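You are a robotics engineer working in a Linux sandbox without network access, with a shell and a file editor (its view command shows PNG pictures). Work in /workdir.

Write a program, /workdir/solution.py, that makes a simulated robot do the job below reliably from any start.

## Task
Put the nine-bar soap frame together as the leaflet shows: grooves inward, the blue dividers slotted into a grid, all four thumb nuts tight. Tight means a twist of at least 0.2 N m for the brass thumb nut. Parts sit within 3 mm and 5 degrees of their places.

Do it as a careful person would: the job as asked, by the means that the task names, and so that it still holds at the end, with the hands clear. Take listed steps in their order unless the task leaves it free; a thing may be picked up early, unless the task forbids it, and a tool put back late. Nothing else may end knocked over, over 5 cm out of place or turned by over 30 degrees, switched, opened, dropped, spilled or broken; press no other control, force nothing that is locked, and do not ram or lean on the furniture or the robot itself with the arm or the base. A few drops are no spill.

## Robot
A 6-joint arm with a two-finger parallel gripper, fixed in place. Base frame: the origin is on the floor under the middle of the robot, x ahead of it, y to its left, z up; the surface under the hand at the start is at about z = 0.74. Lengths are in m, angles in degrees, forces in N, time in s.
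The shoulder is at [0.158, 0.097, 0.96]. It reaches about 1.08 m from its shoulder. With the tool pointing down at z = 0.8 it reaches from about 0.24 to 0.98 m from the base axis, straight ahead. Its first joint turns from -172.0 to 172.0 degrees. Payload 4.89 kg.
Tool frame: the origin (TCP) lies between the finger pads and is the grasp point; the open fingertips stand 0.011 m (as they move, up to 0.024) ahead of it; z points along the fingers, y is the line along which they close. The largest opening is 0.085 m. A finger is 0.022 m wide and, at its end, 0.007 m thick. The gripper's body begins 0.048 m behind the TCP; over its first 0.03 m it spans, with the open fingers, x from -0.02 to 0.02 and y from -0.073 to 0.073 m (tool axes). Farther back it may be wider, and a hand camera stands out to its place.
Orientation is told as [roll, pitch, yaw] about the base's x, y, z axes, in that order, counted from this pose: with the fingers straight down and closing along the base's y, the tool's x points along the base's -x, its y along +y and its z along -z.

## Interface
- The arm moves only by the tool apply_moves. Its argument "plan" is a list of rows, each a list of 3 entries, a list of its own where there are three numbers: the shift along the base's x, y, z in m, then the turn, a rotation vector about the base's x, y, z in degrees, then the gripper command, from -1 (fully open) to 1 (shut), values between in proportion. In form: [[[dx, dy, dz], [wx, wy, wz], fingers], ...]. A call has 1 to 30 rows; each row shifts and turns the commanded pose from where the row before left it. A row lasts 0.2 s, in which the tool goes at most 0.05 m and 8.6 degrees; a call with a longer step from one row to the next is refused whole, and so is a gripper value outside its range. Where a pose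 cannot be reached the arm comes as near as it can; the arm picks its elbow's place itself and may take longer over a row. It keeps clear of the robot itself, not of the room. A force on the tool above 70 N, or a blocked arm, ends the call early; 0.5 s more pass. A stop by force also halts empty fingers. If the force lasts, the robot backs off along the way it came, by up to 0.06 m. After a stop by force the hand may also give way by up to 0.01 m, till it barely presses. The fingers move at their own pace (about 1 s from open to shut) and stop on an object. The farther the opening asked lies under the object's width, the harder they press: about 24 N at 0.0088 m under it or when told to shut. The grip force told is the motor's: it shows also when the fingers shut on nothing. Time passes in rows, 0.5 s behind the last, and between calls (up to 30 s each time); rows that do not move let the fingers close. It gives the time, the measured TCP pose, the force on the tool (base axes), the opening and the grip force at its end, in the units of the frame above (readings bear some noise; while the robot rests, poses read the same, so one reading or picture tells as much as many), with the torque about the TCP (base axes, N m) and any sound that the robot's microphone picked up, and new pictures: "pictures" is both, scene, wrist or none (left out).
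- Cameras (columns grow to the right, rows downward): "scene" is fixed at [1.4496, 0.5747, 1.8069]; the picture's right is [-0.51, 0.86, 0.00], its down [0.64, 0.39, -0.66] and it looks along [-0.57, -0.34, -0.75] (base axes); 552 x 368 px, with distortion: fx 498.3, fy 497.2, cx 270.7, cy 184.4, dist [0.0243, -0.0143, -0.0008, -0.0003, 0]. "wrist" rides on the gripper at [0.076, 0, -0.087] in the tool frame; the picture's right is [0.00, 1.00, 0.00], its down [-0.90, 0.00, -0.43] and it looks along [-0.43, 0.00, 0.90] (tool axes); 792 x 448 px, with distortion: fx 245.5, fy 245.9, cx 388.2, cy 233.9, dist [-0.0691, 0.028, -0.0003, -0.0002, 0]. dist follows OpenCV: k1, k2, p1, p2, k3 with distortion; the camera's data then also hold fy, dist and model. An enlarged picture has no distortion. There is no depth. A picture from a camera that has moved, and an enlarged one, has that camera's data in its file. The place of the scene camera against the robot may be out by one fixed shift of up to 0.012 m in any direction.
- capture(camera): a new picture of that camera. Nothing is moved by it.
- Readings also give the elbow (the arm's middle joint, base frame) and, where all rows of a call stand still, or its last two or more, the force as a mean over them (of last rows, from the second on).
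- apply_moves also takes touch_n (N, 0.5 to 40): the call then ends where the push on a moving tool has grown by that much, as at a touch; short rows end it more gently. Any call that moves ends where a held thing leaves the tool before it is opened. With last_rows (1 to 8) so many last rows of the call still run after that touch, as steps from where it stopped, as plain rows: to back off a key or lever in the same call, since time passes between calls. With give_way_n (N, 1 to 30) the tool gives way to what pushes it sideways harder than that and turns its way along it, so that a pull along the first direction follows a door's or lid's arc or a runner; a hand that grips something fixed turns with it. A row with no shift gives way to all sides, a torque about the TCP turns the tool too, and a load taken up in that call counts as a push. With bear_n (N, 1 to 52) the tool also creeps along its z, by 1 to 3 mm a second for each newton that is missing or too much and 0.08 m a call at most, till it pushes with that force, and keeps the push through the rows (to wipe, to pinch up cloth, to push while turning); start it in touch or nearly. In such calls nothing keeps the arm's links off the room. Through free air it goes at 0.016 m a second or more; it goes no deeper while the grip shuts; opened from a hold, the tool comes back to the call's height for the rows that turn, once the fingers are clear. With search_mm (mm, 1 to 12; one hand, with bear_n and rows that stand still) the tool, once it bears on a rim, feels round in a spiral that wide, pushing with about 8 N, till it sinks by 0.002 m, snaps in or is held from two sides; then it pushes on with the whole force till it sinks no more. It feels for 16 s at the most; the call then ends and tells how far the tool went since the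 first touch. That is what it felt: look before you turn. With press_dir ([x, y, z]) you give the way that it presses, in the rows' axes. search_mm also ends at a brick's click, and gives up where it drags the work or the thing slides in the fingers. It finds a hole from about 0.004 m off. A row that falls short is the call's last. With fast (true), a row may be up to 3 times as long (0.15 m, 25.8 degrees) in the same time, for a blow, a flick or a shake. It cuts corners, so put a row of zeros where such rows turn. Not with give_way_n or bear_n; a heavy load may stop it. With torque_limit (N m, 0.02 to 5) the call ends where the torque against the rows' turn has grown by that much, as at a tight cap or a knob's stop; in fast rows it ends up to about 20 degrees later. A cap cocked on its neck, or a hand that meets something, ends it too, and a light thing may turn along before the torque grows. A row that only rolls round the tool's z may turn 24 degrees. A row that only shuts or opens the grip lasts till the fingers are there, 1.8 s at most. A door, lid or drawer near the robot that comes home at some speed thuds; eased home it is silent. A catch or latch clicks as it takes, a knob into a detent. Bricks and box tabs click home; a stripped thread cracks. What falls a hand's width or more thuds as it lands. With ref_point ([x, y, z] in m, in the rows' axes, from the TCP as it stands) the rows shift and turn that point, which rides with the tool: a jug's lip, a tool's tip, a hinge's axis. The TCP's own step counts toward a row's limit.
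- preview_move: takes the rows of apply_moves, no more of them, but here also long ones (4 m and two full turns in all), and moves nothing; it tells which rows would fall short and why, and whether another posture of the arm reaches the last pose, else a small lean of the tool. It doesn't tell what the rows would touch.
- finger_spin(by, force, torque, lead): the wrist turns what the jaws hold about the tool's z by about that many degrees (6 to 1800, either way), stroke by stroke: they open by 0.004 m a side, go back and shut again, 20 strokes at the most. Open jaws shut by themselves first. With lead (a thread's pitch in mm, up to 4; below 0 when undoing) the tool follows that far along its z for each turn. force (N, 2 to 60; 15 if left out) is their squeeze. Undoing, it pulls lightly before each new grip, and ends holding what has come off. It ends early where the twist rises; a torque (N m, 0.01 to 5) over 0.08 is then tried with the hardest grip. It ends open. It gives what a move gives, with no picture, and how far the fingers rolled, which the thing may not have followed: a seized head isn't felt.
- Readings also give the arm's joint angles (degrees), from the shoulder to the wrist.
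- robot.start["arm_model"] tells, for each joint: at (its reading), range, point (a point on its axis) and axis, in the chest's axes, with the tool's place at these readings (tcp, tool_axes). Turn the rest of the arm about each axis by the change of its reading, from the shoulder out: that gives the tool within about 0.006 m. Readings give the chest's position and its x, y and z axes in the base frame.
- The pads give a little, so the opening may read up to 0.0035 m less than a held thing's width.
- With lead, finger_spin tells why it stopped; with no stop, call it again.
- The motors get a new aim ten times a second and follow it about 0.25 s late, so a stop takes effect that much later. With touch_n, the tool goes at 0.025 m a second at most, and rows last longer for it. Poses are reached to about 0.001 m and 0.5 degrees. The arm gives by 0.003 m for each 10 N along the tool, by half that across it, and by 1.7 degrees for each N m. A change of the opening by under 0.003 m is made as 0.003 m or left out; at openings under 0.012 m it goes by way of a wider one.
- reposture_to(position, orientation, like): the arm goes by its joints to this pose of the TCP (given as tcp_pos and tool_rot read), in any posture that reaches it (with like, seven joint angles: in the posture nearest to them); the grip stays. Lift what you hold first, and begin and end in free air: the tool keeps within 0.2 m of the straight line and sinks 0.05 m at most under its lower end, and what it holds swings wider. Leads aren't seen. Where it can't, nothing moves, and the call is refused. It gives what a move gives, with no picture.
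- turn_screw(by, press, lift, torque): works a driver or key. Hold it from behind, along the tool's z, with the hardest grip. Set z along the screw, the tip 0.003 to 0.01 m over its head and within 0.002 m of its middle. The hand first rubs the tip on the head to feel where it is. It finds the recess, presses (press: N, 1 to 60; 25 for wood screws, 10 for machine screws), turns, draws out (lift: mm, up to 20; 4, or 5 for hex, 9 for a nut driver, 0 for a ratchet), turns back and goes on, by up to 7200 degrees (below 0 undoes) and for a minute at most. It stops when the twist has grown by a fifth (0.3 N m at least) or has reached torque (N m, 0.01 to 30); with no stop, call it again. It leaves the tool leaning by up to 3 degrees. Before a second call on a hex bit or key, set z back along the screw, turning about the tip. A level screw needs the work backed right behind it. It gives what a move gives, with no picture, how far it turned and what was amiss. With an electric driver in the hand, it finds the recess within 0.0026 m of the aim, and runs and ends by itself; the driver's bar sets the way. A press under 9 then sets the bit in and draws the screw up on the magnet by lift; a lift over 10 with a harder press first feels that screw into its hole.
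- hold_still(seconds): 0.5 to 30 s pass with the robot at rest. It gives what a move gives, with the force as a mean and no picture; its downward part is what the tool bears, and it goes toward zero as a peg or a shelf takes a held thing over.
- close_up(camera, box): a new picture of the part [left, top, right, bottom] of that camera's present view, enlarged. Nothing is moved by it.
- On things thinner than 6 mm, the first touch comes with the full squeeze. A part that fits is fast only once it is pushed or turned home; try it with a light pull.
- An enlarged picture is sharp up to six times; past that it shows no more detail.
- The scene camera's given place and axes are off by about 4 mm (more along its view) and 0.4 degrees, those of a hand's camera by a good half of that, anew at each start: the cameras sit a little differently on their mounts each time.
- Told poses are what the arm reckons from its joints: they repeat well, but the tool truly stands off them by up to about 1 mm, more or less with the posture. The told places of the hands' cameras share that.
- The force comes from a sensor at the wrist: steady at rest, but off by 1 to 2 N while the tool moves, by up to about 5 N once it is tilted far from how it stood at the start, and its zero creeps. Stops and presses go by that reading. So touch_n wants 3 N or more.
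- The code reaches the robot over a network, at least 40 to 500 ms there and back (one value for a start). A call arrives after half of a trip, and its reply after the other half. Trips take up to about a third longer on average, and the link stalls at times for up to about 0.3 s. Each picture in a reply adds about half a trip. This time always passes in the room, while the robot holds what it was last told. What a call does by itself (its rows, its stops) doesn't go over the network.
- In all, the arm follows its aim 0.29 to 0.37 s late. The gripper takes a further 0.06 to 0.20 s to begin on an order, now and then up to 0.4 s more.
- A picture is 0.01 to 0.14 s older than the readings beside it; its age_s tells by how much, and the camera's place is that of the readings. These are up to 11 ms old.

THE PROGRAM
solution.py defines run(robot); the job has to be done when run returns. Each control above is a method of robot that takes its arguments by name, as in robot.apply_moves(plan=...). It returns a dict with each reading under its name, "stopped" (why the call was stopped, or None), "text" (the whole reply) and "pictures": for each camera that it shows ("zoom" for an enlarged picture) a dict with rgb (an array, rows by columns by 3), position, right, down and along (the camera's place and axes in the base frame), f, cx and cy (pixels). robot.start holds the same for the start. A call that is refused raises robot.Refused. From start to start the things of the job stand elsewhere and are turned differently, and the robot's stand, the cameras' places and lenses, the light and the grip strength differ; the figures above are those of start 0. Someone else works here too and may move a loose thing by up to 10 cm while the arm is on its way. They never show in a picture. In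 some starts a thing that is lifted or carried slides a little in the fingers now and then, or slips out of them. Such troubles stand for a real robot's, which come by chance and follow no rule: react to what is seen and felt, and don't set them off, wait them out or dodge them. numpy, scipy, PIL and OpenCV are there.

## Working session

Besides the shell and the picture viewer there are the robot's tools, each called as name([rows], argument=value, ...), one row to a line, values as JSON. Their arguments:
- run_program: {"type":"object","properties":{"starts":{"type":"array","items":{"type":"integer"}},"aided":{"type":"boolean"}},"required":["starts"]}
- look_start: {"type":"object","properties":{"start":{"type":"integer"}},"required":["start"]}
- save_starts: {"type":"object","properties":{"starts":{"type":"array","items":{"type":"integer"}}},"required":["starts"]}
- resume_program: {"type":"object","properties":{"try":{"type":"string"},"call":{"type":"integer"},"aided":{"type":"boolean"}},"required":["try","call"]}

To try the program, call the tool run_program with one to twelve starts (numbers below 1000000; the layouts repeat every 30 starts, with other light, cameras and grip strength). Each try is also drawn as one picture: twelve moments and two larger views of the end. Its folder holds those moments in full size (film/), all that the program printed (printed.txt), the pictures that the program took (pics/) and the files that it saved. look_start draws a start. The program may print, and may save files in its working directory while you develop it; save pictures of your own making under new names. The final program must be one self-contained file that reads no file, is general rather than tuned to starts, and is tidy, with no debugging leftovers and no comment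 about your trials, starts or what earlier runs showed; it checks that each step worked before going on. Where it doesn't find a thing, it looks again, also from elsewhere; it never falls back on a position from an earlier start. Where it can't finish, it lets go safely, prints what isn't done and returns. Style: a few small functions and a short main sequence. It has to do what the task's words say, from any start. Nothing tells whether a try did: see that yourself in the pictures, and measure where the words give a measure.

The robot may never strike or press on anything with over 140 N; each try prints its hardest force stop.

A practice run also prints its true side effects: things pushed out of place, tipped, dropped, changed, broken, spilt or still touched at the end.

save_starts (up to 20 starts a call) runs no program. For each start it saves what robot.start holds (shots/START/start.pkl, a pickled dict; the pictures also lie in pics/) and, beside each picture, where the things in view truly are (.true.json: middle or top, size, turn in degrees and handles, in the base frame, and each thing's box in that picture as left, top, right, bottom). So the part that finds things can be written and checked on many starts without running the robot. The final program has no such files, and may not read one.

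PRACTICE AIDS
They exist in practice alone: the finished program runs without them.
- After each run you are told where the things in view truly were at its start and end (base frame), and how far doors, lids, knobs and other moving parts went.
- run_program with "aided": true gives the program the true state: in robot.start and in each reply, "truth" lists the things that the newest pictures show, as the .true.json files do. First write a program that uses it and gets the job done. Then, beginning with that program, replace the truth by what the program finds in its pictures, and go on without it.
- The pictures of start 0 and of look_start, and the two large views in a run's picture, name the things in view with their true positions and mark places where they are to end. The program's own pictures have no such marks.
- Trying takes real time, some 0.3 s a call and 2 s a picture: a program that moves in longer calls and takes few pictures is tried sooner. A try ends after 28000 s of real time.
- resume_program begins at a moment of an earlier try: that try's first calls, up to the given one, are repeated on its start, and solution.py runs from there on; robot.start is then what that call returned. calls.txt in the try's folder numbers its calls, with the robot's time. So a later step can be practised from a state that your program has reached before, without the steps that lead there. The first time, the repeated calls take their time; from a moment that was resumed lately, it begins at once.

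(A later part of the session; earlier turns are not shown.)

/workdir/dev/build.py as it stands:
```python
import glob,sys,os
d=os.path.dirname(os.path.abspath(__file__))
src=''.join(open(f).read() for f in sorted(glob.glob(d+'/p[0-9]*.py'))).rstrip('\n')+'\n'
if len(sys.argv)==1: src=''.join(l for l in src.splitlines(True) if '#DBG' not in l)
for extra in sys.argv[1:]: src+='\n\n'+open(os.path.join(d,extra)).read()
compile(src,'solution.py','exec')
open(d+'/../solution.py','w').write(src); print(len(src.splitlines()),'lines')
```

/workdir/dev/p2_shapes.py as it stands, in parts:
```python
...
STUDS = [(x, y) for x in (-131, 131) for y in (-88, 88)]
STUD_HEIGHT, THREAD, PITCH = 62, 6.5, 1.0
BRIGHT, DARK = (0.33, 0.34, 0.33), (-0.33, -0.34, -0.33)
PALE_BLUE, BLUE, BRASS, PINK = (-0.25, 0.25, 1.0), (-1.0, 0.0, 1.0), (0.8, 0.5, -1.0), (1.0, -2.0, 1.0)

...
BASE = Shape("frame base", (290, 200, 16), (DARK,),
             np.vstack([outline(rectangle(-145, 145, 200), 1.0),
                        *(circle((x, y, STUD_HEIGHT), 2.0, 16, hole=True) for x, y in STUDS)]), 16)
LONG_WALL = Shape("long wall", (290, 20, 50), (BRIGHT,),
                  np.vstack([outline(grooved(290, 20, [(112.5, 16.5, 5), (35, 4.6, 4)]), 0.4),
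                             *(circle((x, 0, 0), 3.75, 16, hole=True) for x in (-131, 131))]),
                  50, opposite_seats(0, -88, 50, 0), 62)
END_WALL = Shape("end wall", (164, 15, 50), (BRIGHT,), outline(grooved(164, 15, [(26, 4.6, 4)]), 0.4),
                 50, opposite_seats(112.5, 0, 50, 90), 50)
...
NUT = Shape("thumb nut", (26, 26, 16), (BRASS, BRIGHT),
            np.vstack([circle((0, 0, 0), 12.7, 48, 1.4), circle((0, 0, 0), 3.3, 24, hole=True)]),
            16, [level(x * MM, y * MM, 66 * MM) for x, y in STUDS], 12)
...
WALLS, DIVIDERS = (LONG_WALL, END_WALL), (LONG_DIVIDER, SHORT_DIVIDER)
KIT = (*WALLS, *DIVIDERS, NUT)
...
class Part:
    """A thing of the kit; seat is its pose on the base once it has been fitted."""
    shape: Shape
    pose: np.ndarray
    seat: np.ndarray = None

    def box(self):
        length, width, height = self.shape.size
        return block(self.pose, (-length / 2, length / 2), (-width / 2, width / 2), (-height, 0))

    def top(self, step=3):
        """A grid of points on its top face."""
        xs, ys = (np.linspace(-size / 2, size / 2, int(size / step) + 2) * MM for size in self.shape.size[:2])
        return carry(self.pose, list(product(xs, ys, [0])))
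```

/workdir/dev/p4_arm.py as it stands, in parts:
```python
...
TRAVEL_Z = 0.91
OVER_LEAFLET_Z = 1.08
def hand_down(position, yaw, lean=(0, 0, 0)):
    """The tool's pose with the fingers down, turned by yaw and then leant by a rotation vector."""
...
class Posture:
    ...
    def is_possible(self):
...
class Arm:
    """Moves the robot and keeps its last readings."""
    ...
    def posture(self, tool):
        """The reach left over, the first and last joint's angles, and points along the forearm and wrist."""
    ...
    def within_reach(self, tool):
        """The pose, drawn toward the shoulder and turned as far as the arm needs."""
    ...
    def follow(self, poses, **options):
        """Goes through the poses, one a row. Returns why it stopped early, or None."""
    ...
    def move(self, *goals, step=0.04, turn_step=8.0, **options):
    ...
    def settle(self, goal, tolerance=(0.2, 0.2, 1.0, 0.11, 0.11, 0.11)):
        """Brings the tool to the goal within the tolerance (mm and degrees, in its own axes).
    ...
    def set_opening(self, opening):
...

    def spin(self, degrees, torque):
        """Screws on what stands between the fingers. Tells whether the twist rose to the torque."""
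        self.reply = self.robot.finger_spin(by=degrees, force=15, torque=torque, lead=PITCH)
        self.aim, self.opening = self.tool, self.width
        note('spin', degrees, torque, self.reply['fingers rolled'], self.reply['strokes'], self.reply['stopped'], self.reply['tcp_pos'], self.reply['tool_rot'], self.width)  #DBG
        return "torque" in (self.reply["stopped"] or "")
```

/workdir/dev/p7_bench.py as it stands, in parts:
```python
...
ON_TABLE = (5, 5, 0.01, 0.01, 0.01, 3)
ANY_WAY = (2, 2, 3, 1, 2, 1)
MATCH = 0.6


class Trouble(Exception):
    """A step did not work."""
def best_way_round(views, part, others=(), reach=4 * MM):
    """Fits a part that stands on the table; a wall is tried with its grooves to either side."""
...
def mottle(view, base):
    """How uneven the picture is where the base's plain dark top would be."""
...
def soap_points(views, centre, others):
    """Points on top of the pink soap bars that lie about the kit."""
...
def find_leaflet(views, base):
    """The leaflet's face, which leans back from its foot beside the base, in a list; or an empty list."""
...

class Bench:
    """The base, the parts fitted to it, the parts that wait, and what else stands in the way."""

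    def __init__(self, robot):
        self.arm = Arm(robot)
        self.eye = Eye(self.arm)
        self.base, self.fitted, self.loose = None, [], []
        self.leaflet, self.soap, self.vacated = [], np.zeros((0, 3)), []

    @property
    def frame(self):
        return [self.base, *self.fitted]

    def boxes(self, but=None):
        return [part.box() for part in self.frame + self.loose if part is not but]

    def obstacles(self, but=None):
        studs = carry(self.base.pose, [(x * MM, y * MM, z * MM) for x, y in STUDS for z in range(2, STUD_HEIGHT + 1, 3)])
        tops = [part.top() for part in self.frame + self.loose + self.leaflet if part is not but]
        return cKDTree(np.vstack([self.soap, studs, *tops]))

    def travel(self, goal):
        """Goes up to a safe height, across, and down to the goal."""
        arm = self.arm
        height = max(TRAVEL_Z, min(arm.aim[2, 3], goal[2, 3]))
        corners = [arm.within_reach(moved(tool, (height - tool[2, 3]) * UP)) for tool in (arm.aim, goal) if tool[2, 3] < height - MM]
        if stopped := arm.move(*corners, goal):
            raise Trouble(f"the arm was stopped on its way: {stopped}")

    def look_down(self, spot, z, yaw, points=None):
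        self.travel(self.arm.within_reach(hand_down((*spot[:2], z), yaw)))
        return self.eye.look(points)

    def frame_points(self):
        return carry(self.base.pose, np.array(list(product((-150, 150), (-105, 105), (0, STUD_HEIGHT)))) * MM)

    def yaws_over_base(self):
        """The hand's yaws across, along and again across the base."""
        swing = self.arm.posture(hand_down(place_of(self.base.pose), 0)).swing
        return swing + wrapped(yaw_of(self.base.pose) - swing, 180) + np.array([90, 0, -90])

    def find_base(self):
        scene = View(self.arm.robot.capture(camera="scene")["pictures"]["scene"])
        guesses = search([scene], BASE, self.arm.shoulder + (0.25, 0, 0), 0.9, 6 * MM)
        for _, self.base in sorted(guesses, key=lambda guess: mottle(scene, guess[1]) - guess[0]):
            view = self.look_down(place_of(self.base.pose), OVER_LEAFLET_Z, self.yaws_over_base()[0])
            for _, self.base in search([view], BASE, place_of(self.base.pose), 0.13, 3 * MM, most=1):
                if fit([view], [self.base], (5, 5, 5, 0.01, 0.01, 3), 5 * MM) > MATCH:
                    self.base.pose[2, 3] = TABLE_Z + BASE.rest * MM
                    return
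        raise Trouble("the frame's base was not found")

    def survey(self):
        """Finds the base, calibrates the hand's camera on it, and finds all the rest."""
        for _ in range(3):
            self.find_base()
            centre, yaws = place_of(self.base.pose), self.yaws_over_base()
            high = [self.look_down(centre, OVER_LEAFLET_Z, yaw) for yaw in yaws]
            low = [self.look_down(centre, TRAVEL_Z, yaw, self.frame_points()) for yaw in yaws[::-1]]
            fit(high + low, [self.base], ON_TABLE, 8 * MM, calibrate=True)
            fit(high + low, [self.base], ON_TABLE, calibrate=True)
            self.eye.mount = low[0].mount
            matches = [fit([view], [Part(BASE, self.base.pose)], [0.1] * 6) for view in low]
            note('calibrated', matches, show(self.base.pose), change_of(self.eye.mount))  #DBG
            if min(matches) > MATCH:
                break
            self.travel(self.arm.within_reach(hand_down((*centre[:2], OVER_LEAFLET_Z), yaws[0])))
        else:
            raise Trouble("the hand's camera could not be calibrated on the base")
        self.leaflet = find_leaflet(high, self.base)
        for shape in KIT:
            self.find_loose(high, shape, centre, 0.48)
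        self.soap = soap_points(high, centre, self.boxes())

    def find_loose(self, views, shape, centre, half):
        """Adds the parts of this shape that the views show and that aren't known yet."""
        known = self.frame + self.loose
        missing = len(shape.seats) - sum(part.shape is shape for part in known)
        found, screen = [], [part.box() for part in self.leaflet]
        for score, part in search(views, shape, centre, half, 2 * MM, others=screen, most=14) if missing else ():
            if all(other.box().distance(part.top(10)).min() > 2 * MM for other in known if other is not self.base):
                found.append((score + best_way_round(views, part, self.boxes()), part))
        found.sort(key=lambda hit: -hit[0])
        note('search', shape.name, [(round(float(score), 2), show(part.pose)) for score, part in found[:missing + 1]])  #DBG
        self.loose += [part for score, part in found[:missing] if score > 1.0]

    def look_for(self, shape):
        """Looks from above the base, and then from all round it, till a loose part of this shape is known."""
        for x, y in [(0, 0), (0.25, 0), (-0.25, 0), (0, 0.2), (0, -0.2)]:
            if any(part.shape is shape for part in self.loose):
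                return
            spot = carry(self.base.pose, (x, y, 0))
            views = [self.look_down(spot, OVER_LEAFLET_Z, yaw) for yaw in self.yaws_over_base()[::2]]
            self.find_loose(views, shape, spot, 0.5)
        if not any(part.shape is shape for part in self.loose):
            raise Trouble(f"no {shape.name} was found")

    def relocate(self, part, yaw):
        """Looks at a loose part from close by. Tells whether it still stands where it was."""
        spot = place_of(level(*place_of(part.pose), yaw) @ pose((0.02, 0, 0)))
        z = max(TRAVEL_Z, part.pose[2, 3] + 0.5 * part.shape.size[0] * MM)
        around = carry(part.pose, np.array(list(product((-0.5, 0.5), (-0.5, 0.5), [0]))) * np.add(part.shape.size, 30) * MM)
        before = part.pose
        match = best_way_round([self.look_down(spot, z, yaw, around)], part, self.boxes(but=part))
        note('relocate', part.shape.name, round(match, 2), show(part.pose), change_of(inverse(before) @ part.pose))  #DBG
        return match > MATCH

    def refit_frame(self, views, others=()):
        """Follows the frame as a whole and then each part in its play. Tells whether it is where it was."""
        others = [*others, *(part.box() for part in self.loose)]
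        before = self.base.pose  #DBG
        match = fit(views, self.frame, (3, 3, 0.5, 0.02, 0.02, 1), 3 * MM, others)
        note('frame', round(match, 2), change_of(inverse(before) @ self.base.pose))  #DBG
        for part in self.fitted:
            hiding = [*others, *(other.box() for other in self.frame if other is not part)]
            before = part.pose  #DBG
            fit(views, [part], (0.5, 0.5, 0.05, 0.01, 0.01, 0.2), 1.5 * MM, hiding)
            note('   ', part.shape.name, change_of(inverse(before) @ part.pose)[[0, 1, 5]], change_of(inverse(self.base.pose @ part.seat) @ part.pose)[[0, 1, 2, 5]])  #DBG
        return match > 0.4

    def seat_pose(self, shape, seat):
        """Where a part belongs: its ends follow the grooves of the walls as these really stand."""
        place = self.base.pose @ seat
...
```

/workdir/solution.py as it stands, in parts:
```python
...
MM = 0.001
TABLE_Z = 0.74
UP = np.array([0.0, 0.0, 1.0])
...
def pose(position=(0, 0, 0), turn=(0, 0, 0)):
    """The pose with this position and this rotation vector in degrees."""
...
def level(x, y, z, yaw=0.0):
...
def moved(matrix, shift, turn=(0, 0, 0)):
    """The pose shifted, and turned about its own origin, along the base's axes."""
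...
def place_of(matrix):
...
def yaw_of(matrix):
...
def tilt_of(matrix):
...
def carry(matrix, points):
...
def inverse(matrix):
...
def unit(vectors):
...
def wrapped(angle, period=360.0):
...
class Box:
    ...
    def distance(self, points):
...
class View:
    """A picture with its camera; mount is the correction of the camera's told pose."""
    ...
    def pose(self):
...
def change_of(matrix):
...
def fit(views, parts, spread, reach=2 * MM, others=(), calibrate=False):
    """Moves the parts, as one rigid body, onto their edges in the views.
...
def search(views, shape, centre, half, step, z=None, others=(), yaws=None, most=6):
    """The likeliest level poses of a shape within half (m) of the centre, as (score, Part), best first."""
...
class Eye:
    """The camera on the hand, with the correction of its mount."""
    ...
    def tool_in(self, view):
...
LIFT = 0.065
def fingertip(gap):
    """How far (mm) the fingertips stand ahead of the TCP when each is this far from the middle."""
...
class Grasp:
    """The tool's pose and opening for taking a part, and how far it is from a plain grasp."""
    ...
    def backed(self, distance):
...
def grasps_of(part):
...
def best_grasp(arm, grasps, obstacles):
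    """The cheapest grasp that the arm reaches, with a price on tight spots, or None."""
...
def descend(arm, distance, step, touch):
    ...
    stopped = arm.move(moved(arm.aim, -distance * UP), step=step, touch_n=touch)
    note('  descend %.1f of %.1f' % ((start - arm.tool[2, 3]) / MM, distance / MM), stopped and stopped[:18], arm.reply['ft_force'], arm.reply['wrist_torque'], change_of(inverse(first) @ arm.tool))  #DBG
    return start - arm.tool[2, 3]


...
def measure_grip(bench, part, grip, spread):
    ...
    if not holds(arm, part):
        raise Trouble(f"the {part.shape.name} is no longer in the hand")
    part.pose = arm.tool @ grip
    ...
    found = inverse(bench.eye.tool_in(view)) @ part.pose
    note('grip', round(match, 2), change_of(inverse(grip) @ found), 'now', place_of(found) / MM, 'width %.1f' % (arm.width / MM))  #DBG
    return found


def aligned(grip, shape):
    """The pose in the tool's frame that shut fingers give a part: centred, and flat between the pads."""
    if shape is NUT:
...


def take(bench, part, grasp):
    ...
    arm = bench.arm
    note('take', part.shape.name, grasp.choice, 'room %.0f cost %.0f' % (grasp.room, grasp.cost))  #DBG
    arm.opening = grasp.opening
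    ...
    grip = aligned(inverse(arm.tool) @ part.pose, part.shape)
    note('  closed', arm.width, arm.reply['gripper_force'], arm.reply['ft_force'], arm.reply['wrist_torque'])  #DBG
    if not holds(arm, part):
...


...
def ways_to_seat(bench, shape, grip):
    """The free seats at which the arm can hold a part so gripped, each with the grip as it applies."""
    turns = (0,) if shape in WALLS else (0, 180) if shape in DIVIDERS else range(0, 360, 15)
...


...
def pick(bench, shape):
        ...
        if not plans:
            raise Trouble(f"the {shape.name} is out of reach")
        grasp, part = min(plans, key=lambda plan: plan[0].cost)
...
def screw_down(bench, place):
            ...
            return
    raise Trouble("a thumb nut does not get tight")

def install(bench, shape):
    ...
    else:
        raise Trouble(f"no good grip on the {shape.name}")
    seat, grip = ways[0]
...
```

```bash
cd /workdir/dev; cp -r . /tmp/dev_bak_0800; python3 - <<'E'
p='p2_shapes.py'; s=open(p).read()
s=s.replace('''    """A thing of the kit; seat is its pose on the base once it has been fitted."""
    shape: Shape
    pose: np.ndarray
    seat: np.ndarray = None
''','''    """A thing of the kit.

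    While it is held, grip is its pose in the tool's frame and home the pose it was taken from.
    Once it has been fitted, seat is its pose on the base.
    """
    shape: Shape
    pose: np.ndarray
    grip: np.ndarray = None
    home: np.ndarray = None
    seat: np.ndarray = None
''')
s=s.replace('''        return carry(self.pose, list(product(xs, ys, [0])))
''','''        return carry(self.pose, list(product(xs, ys, [0])))

    def corners(self, margin, heights=(0,)):
        """The corners of its top face, widened by the margin, at these heights over it (mm)."""
        xs, ys = ((-size / 2 - margin, size / 2 + margin) for size in self.shape.size[:2])
        return carry(self.pose, np.array(list(product(xs, ys, heights))) * MM)
''')
open(p,'w').write(s)

p='p7_bench.py'; s=open(p).read()
a=s.index('class Bench:')
s=s[:a].replace("MATCH = 0.6\n","MATCH = 0.4\n")+'''class Bench:
    """The base, the parts fitted to it, the parts that wait, and what else stands in the way."""

    def __init__(self, robot):
        self.arm = Arm(robot)
        self.eye = Eye(self.arm)
        self.base, self.fitted, self.loose, self.held = None, [], [], None
        self.leaflet, self.soap = [], np.zeros((0, 3))

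    @property
    def frame(self):
        return [self.base, *self.fitted]

    def free_seats(self, shape):
        return [seat for seat in shape.seats if not any(part.seat is seat for part in self.fitted)]

    def waiting(self, shape):
        return [part for part in self.loose if part.shape is shape]

    def missing(self, shape):
        in_hand = self.held is not None and self.held.shape is shape
        return len(self.free_seats(shape)) - len(self.waiting(shape)) - in_hand

    def boxes(self, but=None):
        return [part.box() for part in self.frame + self.loose if part is not but]

    def obstacles(self, but=None):
        studs = [(x * MM, y * MM, z * MM) for x, y in STUDS for z in range(2, STUD_HEIGHT + 1, 3)]
        tops = [part.top() for part in self.frame + self.loose + self.leaflet if part is not but]
        return cKDTree(np.vstack([self.soap, carry(self.base.pose, studs), *tops]))

    def travel(self, goal):
        """Goes up to a safe height, across, and down to the goal."""
        arm = self.arm
        height = max(TRAVEL_Z, min(arm.aim[2, 3], goal[2, 3]))
        corners = [arm.within_reach(moved(tool, (height - tool[2, 3]) * UP))
                   for tool in (arm.aim, goal) if tool[2, 3] < height - MM]
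        if stopped := arm.move(*corners, goal):
            raise Trouble(f"the arm was stopped on its way: {stopped}")

    def look(self, points=None):
        """A picture from the hand, in which what it holds counts as blocking the view."""
        view = self.eye.look(points)
        if self.held:
            view.blockers.append(Part(self.held.shape, self.arm.tool @ self.held.grip).box())
        return view

    def looks_from(self, stations, z, points=None):
        """Pictures from over these stations (x, y and the hand's yaw, along the base's axes)."""
        swing = self.arm.posture(hand_down(place_of(self.base.pose), 0)).swing
        base = level(*place_of(self.base.pose), swing + wrapped(yaw_of(self.base.pose) - swing, 180))
        if self.arm.posture(self.arm.aim).roll > 0:
            stations = stations[::-1]
        views = []
        for x, y, yaw in stations:
            self.travel(self.arm.within_reach(hand_down((*carry(base, (x, y, 0))[:2], z), yaw_of(base) + yaw)))
            views.append(self.look(points))
        return views

    def overview(self, x=0.0, y=0.0):
        return self.looks_from([(x, y, 90), (x, y, 0), (x, y, -90)], OVER_LEAFLET_Z)

    def frame_points(self):
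        return self.base.corners(5, (0, STUD_HEIGHT))

    def find_base(self):
        """Finds the base in the scene's picture, and then from above. Returns the views from above."""
        scene = View(self.arm.robot.capture(camera="scene")["pictures"]["scene"])
        guesses = search([scene], BASE, self.arm.shoulder + (0.25, 0, 0), 0.9, 6 * MM)
        for _, self.base in sorted(guesses, key=lambda guess: mottle(scene, guess[1]) - guess[0]):
            views = self.overview()
            for _, self.base in search(views[-1:], BASE, place_of(self.base.pose), 0.13, 3 * MM, most=1):
                if fit(views[-1:], [self.base], (5, 5, 5, 0.01, 0.01, 3), 5 * MM) > MATCH:
                    self.base.pose[2, 3] = TABLE_Z + BASE.rest * MM
                    return views
        raise Trouble("the frame's base was not found")

    def survey(self):
        """Finds the base, calibrates the hand's camera on it, and finds all the rest."""
        for _ in range(3):
            high = self.find_base()
            low = self.looks_from([(0.04, 0, 90), (-0.02, 0, 0), (-0.04, 0, -90)], TRAVEL_Z, self.frame_points())
            for reach in (8 * MM, 2 * MM):
                fit(high + low, [self.base], ON_TABLE, reach, calibrate=True)
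            matches = [fit([view], [Part(BASE, self.base.pose)], [0.1] * 6) for view in high + low]
            note('calibrated', np.array(matches), show(self.base.pose), change_of(low[0].mount))  #DBG
            if min(matches) > 0.25:
                self.eye.mount = low[0].mount
                self.leaflet = find_leaflet(high, self.base)
                return self.take_stock(high)
            self.travel(self.arm.within_reach(hand_down((*place_of(self.base.pose)[:2], OVER_LEAFLET_Z), 0)))
        raise Trouble("the hand's camera could not be calibrated on the base")

    def take_stock(self, overview):
        """Finds the loose parts anew. While some are missing it also looks from all round the base."""
        self.loose = []
        for station in [None, (0.25, 0), (-0.25, 0), (0, 0.2), (0, -0.2)]:
            views = self.overview(*station) if station else overview
            for shape in KIT:
                self.find_loose(views, shape)
            if not any(self.missing(shape) > (shape in DIVIDERS and bool(self.waiting(shape))) for shape in KIT):
                break
        self.soap = soap_points(overview, place_of(self.base.pose), self.boxes())

    def find_loose(self, views, shape):
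        """Adds the parts of this shape that the views show and that aren't known yet."""
        if (missing := self.missing(shape)) <= 0:
            return
        centre, screen, found = place_of(self.eye.tool_in(views[0])), [part.box() for part in self.leaflet], []
        for score, part in search(views, shape, centre, 0.48, 2 * MM, others=screen, most=14):
            if all(other.box().distance(part.top(10)).min() > 2 * MM for other in self.fitted + self.loose):
                found.append((score + best_way_round(views, part, self.boxes()), part))
        found.sort(key=lambda hit: -hit[0])
        note('search', shape.name, [(round(float(score), 2), show(part.pose)) for score, part in found[:missing + 1]])  #DBG
        self.loose += [part for score, part in found[:missing] if score > (1.0 if shape is LONG_WALL else 1.33)]

    def refit_frame(self, views):
        """Follows the frame as a whole and then each part in its play. Tells whether it is still there."""
        before = self.base.pose  #DBG
        match = fit(views, self.frame, (3, 3, 0.5, 0.02, 0.02, 1), 3 * MM, [part.box() for part in self.loose])
        note('frame', round(match, 2), change_of(inverse(before) @ self.base.pose))  #DBG
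        for part in self.fitted if match > MATCH else ():
            before = part.pose  #DBG
            fit(views, [part], (0.5, 0.5, 0.05, 0.01, 0.01, 0.2), 1.5 * MM, self.boxes(but=part))
            note('   ', part.shape.name, change_of(inverse(before) @ part.pose)[[0, 1, 5]], change_of(inverse(self.base.pose @ part.seat) @ part.pose)[[0, 1, 2, 5]])  #DBG
        return match > MATCH

    def shift_frame(self, motion):
        for part in self.frame:
            part.pose = motion @ part.pose

    def find_frame(self, views):
        """Follows the frame to where it now stands, even if it has been moved."""
        mark = (self.fitted or [self.base])[0]
        last = mark.pose
        if self.refit_frame(views):
            return
        for _, guess in search(views, mark.shape, place_of(last), 0.15, 3 * MM, z=last[2, 3],
                               yaws=yaw_of(last) + np.arange(-45, 46)):
            self.shift_frame(guess.pose @ inverse(mark.pose))
            if self.refit_frame(views):
                return
        self.shift_frame(last @ inverse(mark.pose))
        raise Trouble("the frame is not to be seen")

'''+s[s.index('    def seat_pose(self'):]
open(p,'w').write(s)
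E
cat > p8_job.py <<'E'
# ---------------------------------------------------------------- taking a part

def descend(arm, distance, step, touch, sway=0.0):
    """Lowers the tool till it has gone this far or touches, circling by sway. Returns how far it went."""
    start = arm.tool[2, 3]
    first = arm.tool  #DBG
    drops = np.linspace(0, max(distance, 0), int(max(distance, 0) / step) + 2)[1:]
    poses = [moved(arm.aim, (sway * np.cos(k), sway * np.sin(k), -drop)) for k, drop in enumerate(drops)]
    stopped = arm.follow(poses + 2 * [moved(arm.aim, -drops[-1] * UP)], touch_n=touch)
    note('  descend %.1f of %.1f' % ((start - arm.tool[2, 3]) / MM, distance / MM), arm.reply['stopped'] and arm.reply['stopped'][:18], arm.reply['ft_force'], arm.reply['wrist_torque'], change_of(inverse(first) @ arm.tool))  #DBG
    return start - arm.tool[2, 3]


def holds(arm, part):
    return -4 < arm.width / MM - part.shape.size[1] < 2.5 and arm.width > 1 * MM


def measure_grip(bench):
    """Fits the held part to the hand's picture. Returns how far it had turned in the fingers, in degrees.

    The camera lies in the plane of a held divider, and so cannot tell its slant.
    """
    arm, part = bench.arm, bench.held
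    if not holds(arm, part):
        raise Trouble(f"the {part.shape.name} is no longer in the hand")
    before, top = part.grip, carry(part.grip, Part(part.shape, np.eye(4)).corners(0, (0, -15)))
    view = bench.eye.look(carry(arm.tool, np.maximum(top, (-0.02, -1, -1))))
    tool, best = bench.eye.tool_in(view), 0.0
    for sink, slant in [(0, 0), *(product((0, 8), (0, -4, 4, -8, 8)) if part.shape in WALLS else [(6, 0)])]:
        trial = Part(part.shape, tool @ pose((0, 0, sink * MM), (0, slant, 0)) @ before)
        match = fit([view], [trial], (3, 1, 5, 0.3, 0.05 if part.shape in DIVIDERS else 3, 0.5), 4 * MM)
        if match > best:
            best, part.grip = match, inverse(tool) @ trial.pose
        if best > 0.8:
            break
    note('grip', round(best, 2), change_of(inverse(before) @ part.grip), 'now', place_of(part.grip) / MM, 'width %.1f' % (arm.width / MM))  #DBG
    return tilt_of(inverse(before) @ part.grip)


def aligned(grip, shape):
    """The pose in the tool's frame that shut fingers give a part: centred, and flat between the pads."""
    if shape is NUT:
        up = unit(grip[:3, 2] * (1, 0, 1))
        along = unit(np.cross((0, -1, 0), up))
    else:
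        along = unit(grip[:3, 0] * (1, 0, 1))
        up = np.cross(along, (0, np.sign(grip[1, 1]), 0))
    matrix = pose(place_of(grip) * (1, 0, 1))
    matrix[:3, :3] = np.column_stack([along, np.cross(up, along), up])
    return matrix


def ways_to_seat(bench, shape, grip):
    """The free seats at which the arm can hold a part so gripped, each with the grip as it applies."""
    turns = (0,) if shape in WALLS else (0, 180) if shape in DIVIDERS else range(0, 360, 15)
    ways = []
    for seat, turn in product(bench.free_seats(shape), turns):
        turned = grip @ level(0, 0, 0, turn)
        postures = [bench.arm.posture(moved(bench.base.pose @ seat, rise * UP) @ inverse(turned))
                    for rise in (0, (shape.entry + 20) * MM)]
        if all(posture.is_possible() for posture in postures):
            ways.append((abs(postures[0].roll), seat, turned))
    return [way[1:] for way in sorted(ways, key=lambda way: way[0])]


def plan(bench, part):
    grasps = grasps_of(part)
    for grasp in grasps:
        grip = aligned(inverse(grasp.tool) @ part.pose, part.shape)
        if grasp.cost < 12 and not ways_to_seat(bench, part.shape, grip):
            grasp.cost += 12
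    return best_grasp(bench.arm, grasps, bench.obstacles(but=part))


def approach(bench, part, grasp):
    """Brings the hand over a loose part and looks at it from there. Returns the grasp, made exact."""
    bench.arm.opening = grasp.opening
    bench.travel(grasp.backed(LIFT))
    before = part.pose
    match = best_way_round([bench.look(part.corners(15))], part, bench.boxes(but=part))
    note('approach', part.shape.name, grasp.choice, 'room %.0f cost %.0f' % (grasp.room, grasp.cost), round(match, 2), show(part.pose), change_of(inverse(before) @ part.pose)[[0, 1, 5]])  #DBG
    if match < MATCH:
        raise Trouble(f"the {part.shape.name} is no longer where it was seen")
    turn = wrapped(yaw_of(part.pose) - yaw_of(before), 180) * (part.shape is not NUT)
    motion = level(*place_of(part.pose), turn) @ pose(-place_of(before))
    return Grasp(motion @ grasp.tool, grasp.opening, grasp.cost)


def pick(bench, shape):
    """Grasps and lifts the loose part of this shape that is easiest to get at."""
    arm = bench.arm
    if not bench.waiting(shape):
        raise Trouble(f"no {shape.name} is in sight")
    plans = [(grasp, part) for part in bench.waiting(shape) if (grasp := plan(bench, part))]
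    if not plans:
        raise Trouble(f"the {shape.name} is out of reach")
    grasp, part = min(plans, key=lambda plan: plan[0].cost)
    grasp = approach(bench, part, grasp)
    arm.settle(grasp.backed(0.045), (0.6, 0.3, 1.0, 0.3, 0.3, 0.2))
    blocked = arm.move(arm.aim @ pose((0, 0, 0.045)), step=4 * MM, touch_n=6)
    if not blocked:
        arm.set_opening(0)
    note('  closed', blocked, arm.width, arm.reply['gripper_force'], arm.reply['ft_force'], arm.reply['wrist_torque'])  #DBG
    if blocked or not holds(arm, part):
        arm.set_opening(grasp.opening)
        arm.move(grasp.backed(LIFT))
        raise Trouble(f"the fingers did not get hold of the {shape.name}")
    part.home, part.grip = part.pose, aligned(inverse(arm.tool) @ part.pose, shape)
    bench.loose.remove(part)
    bench.held = part
    arm.move(moved(arm.aim, 0.02 * UP), grasp.backed(LIFT), step=0.01)
    note('  lifted', arm.width, arm.reply['stopped'], arm.reply['ft_force'], arm.reply['wrist_torque'])  #DBG
    measure_grip(bench)


def let_go(bench):
    arm, part = bench.arm, bench.held
    arm.set_opening((part.shape.size[1] + 11) * MM)
    arm.move(arm.aim @ pose((0, 0, -0.04)), step=0.01)
    bench.held = None


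def set_down(bench, spots):
    """Stands the held part on the one of these spots that suits the arm best."""
    arm, part = bench.arm, bench.held
    tools = [spot @ inverse(part.grip) for spot in spots]
    choices = [Grasp(tool, (part.shape.size[1] + 11) * MM, 0.01 * abs(arm.posture(tool).roll)) for tool in tools]
    if not (choice := best_grasp(arm, choices, bench.obstacles())):
        raise Trouble(f"there is no room to set the {part.shape.name} down")
    bench.travel(moved(choice.tool, 0.015 * UP))
    descend(arm, 0.03, 1 * MM, 5)
    if not holds(arm, part):
        raise Trouble(f"the {part.shape.name} is no longer in the hand")
    part.pose = choice.tool @ part.grip
    let_go(bench)
    bench.loose.append(part)


def spots_on_base(bench, shape):
    return [bench.base.pose @ level(0, 0, shape.size[2] * MM, yaw) for yaw in (20, -20, 160, -160)]


# ---------------------------------------------------------------- fitting a part

def level_in_hand(bench):
    """Presses the held divider on top of a wall, which sets it square in the fingers."""
    arm, part = bench.arm, bench.held
    height = part.shape.size[2] * MM
    spots = [wall.pose @ level(0, -2 * MM, height, yaw) for wall in bench.fitted for yaw in (0, 180)
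             if wall.shape in WALLS and wall.shape.size[0] > part.shape.size[0]]
    tools = [spot @ inverse(part.grip) for spot in spots]
    tool = min(tools, key=lambda tool: abs(arm.posture(tool).roll) + 1000 * max(0.04 - arm.posture(tool).slack, 0) / 0.04)
    bench.travel(moved(tool, 0.04 * UP))
    descend(arm, 0.055, 1.5 * MM, 7)
    part.grip = inverse(arm.tool) @ moved(tool @ part.grip, (place_of(arm.tool) - place_of(tool)) * (1, 1, 0))
    note('levelled', place_of(part.grip) / MM)  #DBG
    measure_grip(bench)


def hover(bench, seat, height):
    """Holds the part exactly this high over its seat."""
    arm, part = bench.arm, bench.held
    bench.travel(moved(bench.seat_pose(part.shape, seat), (height + 0.01) * UP) @ inverse(part.grip))
    measure_grip(bench)
    if not bench.refit_frame([bench.look(bench.frame_points())]):
        raise Trouble("the frame is no longer where it was seen")
    arm.settle(moved(bench.seat_pose(part.shape, seat), height * UP) @ inverse(part.grip))


def lower_wall(bench, seat, sway):
    """Lowers the held wall into its seat, unless it catches at the entry. Tells whether it went in."""
    arm, depth = bench.arm, (bench.held.shape.entry + 5) * MM
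    hover(bench, seat, depth)
    gone = descend(arm, 11 * MM, 0.5 * MM if sway else 1 * MM, 8 if sway else 4, sway)
    if gone < 9 * MM or measure_grip(bench) > 1.5:
        return False
    gone += descend(arm, depth - gone - 5 * MM, 2.5 * MM, 8)
    gone += descend(arm, depth - gone + 2 * MM, 1 * MM, 5)
    if gone < depth - 2 * MM:
        arm.press(10)
    return True


def lower_divider(bench, seat, sway):
    """Lowers the held divider into its seat. One that catches turns in the fingers and stops short."""
    arm, depth = bench.arm, (bench.held.shape.entry + 10) * MM
    if sway:
        level_in_hand(bench)
    hover(bench, seat, depth)
    gone = descend(arm, depth - 40 * MM, 0.7 * MM if sway else 1.5 * MM, 8, sway)
    gone += descend(arm, depth - gone - 10 * MM, 2.5 * MM, 8)
    gone += descend(arm, depth - gone + 4 * MM, 1 * MM, 6)
    return gone > depth - 9 * MM


def lower_nut(bench, seat, sway):
    """Lowers the held nut over its stud, onto the start of the thread. Tells whether it got there."""
    depth = (NUT.entry + 5 - THREAD) * MM
    hover(bench, seat, depth + THREAD * MM)
    return descend(bench.arm, depth + 2 * MM, 0.5 * MM if sway else 1 * MM, 5, sway) > depth - 2.5 * MM


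def insert(bench, seat):
    """Lowers the held part into its seat; where it catches, it is lifted and felt in, circling ever wider."""
    arm, part = bench.arm, bench.held
    lower = lower_wall if part.shape in WALLS else lower_divider if part.shape in DIVIDERS else lower_nut
    for sway in (0, 1.0, 1.5, 2.0):
        if lower(bench, seat, sway * MM) and holds(arm, part):
            part.pose = bench.seat_pose(part.shape, seat)
            return
        arm.move(moved(arm.aim, 0.03 * UP), step=0.005)
    raise Trouble(f"the {part.shape.name} does not go into its place")


def draw_within_reach(bench):
    """Slides the frame nearer, by the end wall in the hand, if the arm could not stand over all the studs."""
    arm = bench.arm
    over_studs = [hand_down(carry(bench.base.pose @ seat, 0.04 * UP), 0) for seat in NUT.seats]
    shortfall = 10 * MM - min(arm.posture(tool).slack for tool in over_studs)
    if shortfall > 0:
        along, start = bench.base.pose[:3, 0], place_of(arm.tool)
        arm.move(moved(arm.aim, along * np.sign(along @ (arm.shoulder - start)) * (1.1 * shortfall + 3 * MM)), step=2 * MM)
        note('dragged', shortfall, place_of(arm.tool) - start, arm.reply['ft_force'], arm.reply['stopped'])  #DBG
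        motion = pose((place_of(arm.tool) - start) * (1, 1, 0))
        bench.shift_frame(motion)
        bench.held.pose = motion @ bench.held.pose


def screw_down(bench, nut):
    """Runs a nut that stands on its stud down the thread, till it is tight."""
    arm, top = bench.arm, place_of(nut.pose)
    yaw = arm.posture(hand_down(top, 0)).swing + 75
    arm.opening = 0.04
    bench.travel(hand_down(top + 0.04 * UP, yaw))
    for height in (18, 15, 14, 14, 14):
        arm.settle(hand_down(top + height * MM * UP, yaw), (0.4, 0.4, 1.0, 0.3, 0.3, 5))
        if arm.spin(1800, TIGHT):
            arm.spin(60, TIGHT + 0.1)
            arm.move(moved(arm.aim, 0.04 * UP), step=0.01)
            return
    raise Trouble("a thumb nut does not get tight")


def is_plain(part):
    """Tells whether a held wall is gripped square and near its middle."""
    x, _, z = place_of(part.grip) / MM
    return abs(x) < 20 and -16 < z < 0 and tilt_of(part.grip) < 4


def install(bench, shape):
    """Takes a part and fits it. A wall that is awkwardly held is first stood on the base and taken anew."""
    for _ in range(4):
        if not bench.held:
            pick(bench, shape)
        part = bench.held
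        ways = ways_to_seat(bench, shape, part.grip)
        if ways and (shape not in WALLS or is_plain(part)):
            break
        set_down(bench, spots_on_base(bench, shape) if shape in WALLS else [part.home])
    else:
        raise Trouble(f"no good grip on the {shape.name}")
    seat, part.grip = ways[0]
    insert(bench, seat)
    if shape is END_WALL:
        draw_within_reach(bench)
    let_go(bench)
    part.seat = seat
    bench.fitted.append(part)
    if shape is NUT:
        screw_down(bench, part)


# ---------------------------------------------------------------- checking the work

def sits_home(bench, part, views):
    """Tells whether the views show a fitted part down in its seat."""
    seen = Part(part.shape, part.pose)
    match = fit(views, [seen], ANY_WAY, 4 * MM, bench.boxes(but=part))
    ends = carry(inverse(bench.base.pose @ part.seat) @ seen.pose, [(side * part.shape.size[0] * MM / 2, 0, 0) for side in (-1, 1)])
    note('check', part.shape.name, round(match, 2), change_of(inverse(bench.base.pose @ part.seat) @ seen.pose), ends[:, 2] / MM)  #DBG
    return match > MATCH and ends[:, 2].max() < 2 * MM


def press_home(bench, part):
    """Presses on both ends of a fitted wall or divider. Returns how high over its seat each was felt."""
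    arm, heights = bench.arm, []
    arm.opening = 0
    for side in (-1, 1):
        spot = carry(bench.base.pose @ part.seat, (side * 0.36 * part.shape.size[0] * MM, 0, 0))
        swing = arm.posture(hand_down(spot, 0)).swing
        tool = hand_down(spot + fingertip(0) * MM * UP, swing + wrapped(yaw_of(part.pose) + 90 - swing, 180))
        bench.travel(moved(tool, 0.05 * UP))
        descend(arm, 0.06, 2 * MM, 15)
        heights.append(arm.tool[2, 3] - tool[2, 3])
    note('pressed', part.shape.name, np.array(heights) / MM)  #DBG
    return np.array(heights)


def inspect(bench):
    """Looks at the frame from both sides, and sets right what does not sit home."""
    bench.arm.opening = 0
    views = bench.looks_from([(0.05, -0.03, 90), (-0.05, 0.03, -90)], 0.96, bench.frame_points())
    bench.find_frame(views)
    for part in [part for part in bench.fitted if not sits_home(bench, part, views)]:
        if part.shape is NUT:
            screw_down(bench, part)
            continue
        heights = press_home(bench, part)
        if heights.max() < -5 * MM:
            bench.fitted.remove(part)
        if np.abs(heights).max() > 2.5 * MM:
            raise Trouble(f"a {part.shape.name} does not sit in its place")


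def start_afresh(bench):
    """After a trouble: looks anew where the frame and the loose parts stand."""
    if bench.held and not holds(bench.arm, bench.held):
        bench.held = None
    views = bench.overview()
    bench.find_frame(views)
    bench.take_stock(views)


def complete(bench, shape):
    """One step of the leaflet: fits all parts of this shape and checks them."""
    for attempt in range(6):
        try:
            if attempt:
                start_afresh(bench)
            while bench.free_seats(shape):
                install(bench, shape)
            return inspect(bench)
        except Trouble as trouble:
            print("Trouble:", trouble)
            note('TROUBLE', trouble)  #DBG
    raise Trouble(f"the {shape.name}s are not all in place")


def withdraw(bench):
    """Puts down what the hand still holds, and takes the hand up and out of the way."""
    part = bench.held
    if part and holds(bench.arm, part):
        try:
            set_down(bench, spots_on_base(bench, part.shape) if part.shape in WALLS else [part.home])
        except Trouble as trouble:
            print("Trouble:", trouble)
    bench.arm.rise_to(1.0)


def run(robot):
    bench = Bench(robot)
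    bench.arm.opening = 0.03
    bench.arm.rise_to(OVER_LEAFLET_Z)
    steps = list(KIT)
    try:
        bench.survey()
        while steps:
            complete(bench, steps[0])
            del steps[0]
        print("The frame is together, and all four thumb nuts are tight.")
    except (Trouble, robot.Refused) as trouble:
        print(f"Stopped: {trouble}. Not done: the", ", ".join(f"{shape.name}s" for shape in steps))
    withdraw(bench)
E
python3 - <<'E'
p='p4_arm.py'; s=open(p).read()
s=s.replace('''    def spin(self,''','''    def rise_to(self, height):
        self.move(self.within_reach(moved(self.aim, max(height - self.aim[2, 3], 0) * UP)))

    def press(self, force):
        """Pushes along the fingers with this force, giving way to the sides."""
        self.follow(20 * [self.aim], bear_n=force, give_way_n=2)
        self.aim = self.tool
        note('press', self.reply['tcp_pos'], self.reply['ft_force'], self.reply['stopped'])  #DBG

    def spin(self,''')
open(p,'w').write(s)
p='p2_shapes.py'; s=open(p).read()
s=s.replace("STUD_HEIGHT, THREAD, PITCH = 62, 6.5, 1.0\n","STUD_HEIGHT, THREAD, PITCH = 62, 6.5, 1.0\nTIGHT = 0.3  # N m: half as much again as a thumb nut needs\n")
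open(p,'w').write(s)
E
cat > x_log.py <<'E'
import time as _time
np.set_printoptions(precision=2, suppress=True, linewidth=200, legacy='1.25')
_log = open('log.txt', 'w'); _calls = open('replies.txt', 'w'); _n = [0]
def note(*a): print('[%d]' % _n[0], *a, file=_log, flush=True)
def show(T): return '%s yaw %.2f' % (np.round(place_of(T) * 1000, 1), yaw_of(T))
class _Logged:
    def __init__(self, robot):
        self._r = robot; self.start = robot.start; self.Refused = robot.Refused; self._last = robot.start; self._known = []; self._truth(robot.start, True)
    def _truth(self, r, quiet=False):
        th = r.get('truth')
        if not th: return
        th = th if isinstance(th, list) else th['things']; l = self._last
        R = Rotation.from_euler('xyz', l['tool_rot'], degrees=True).as_matrix() @ np.diag([-1, 1, -1])
        for t in th:
            c = np.array(t['centre']); rel = (c - l['tcp_pos']) @ R * 1000
            if l['gripper_force'] > 5 and l['grip_width'] > .001 and np.linalg.norm(rel) < 70 and abs(rel[1]) < 4 and 'base' not in t['name']:
                note('  TRUE held', t['name'], 'top', np.round(rel - (0, 0, t['size'][2] * 500), 0), 'tilt', t['tilt'], 'tool', l['tool_rot'], 'z', t['foot_top_z'])
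            elif not any(k[0] == t['name'] and np.linalg.norm(k[1] - c) < .003 for k in self._known):
                self._known.append((t['name'], c))
                if not quiet: note('  TRUE new', t['name'], t['centre'], t['yaw'], 'tilt', t['tilt'], t['foot_top_z'])
    def __getattr__(self, name):
        def call(**k):
            r = getattr(self._r, name)(**k); _n[0] += 1
            print('[%d]' % _n[0], name, {a: b for a, b in k.items() if a != 'plan'}, len(k.get('plan', ())), 'cpu %.0f' % _time.process_time(), r['text'].replace('\n', ' | '), file=_calls, flush=True)
            if 'tcp_pos' in r: self._last = r
            if r.get('stopped') and 'as much as was asked' not in r['stopped'] and name != 'finger_spin': note('STOP', r['stopped'][:160], r.get('tcp_pos'), r.get('grip_width'))
            if 'sound' in r['text'].lower() or 'thud' in r['text']: note('SOUND', [x for x in r['text'].split('\n') if 'sound' in x.lower() or 'thud' in x])
            self._truth(r)
            return r
        return call
_run = run
def run(robot): _run(_Logged(robot))
E
python3 build.py x_log.py; python3 -m pyflakes ../solution.py 2>&1 | head
```

```text
1328 lines
python3.13: No module named pyflakes
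```

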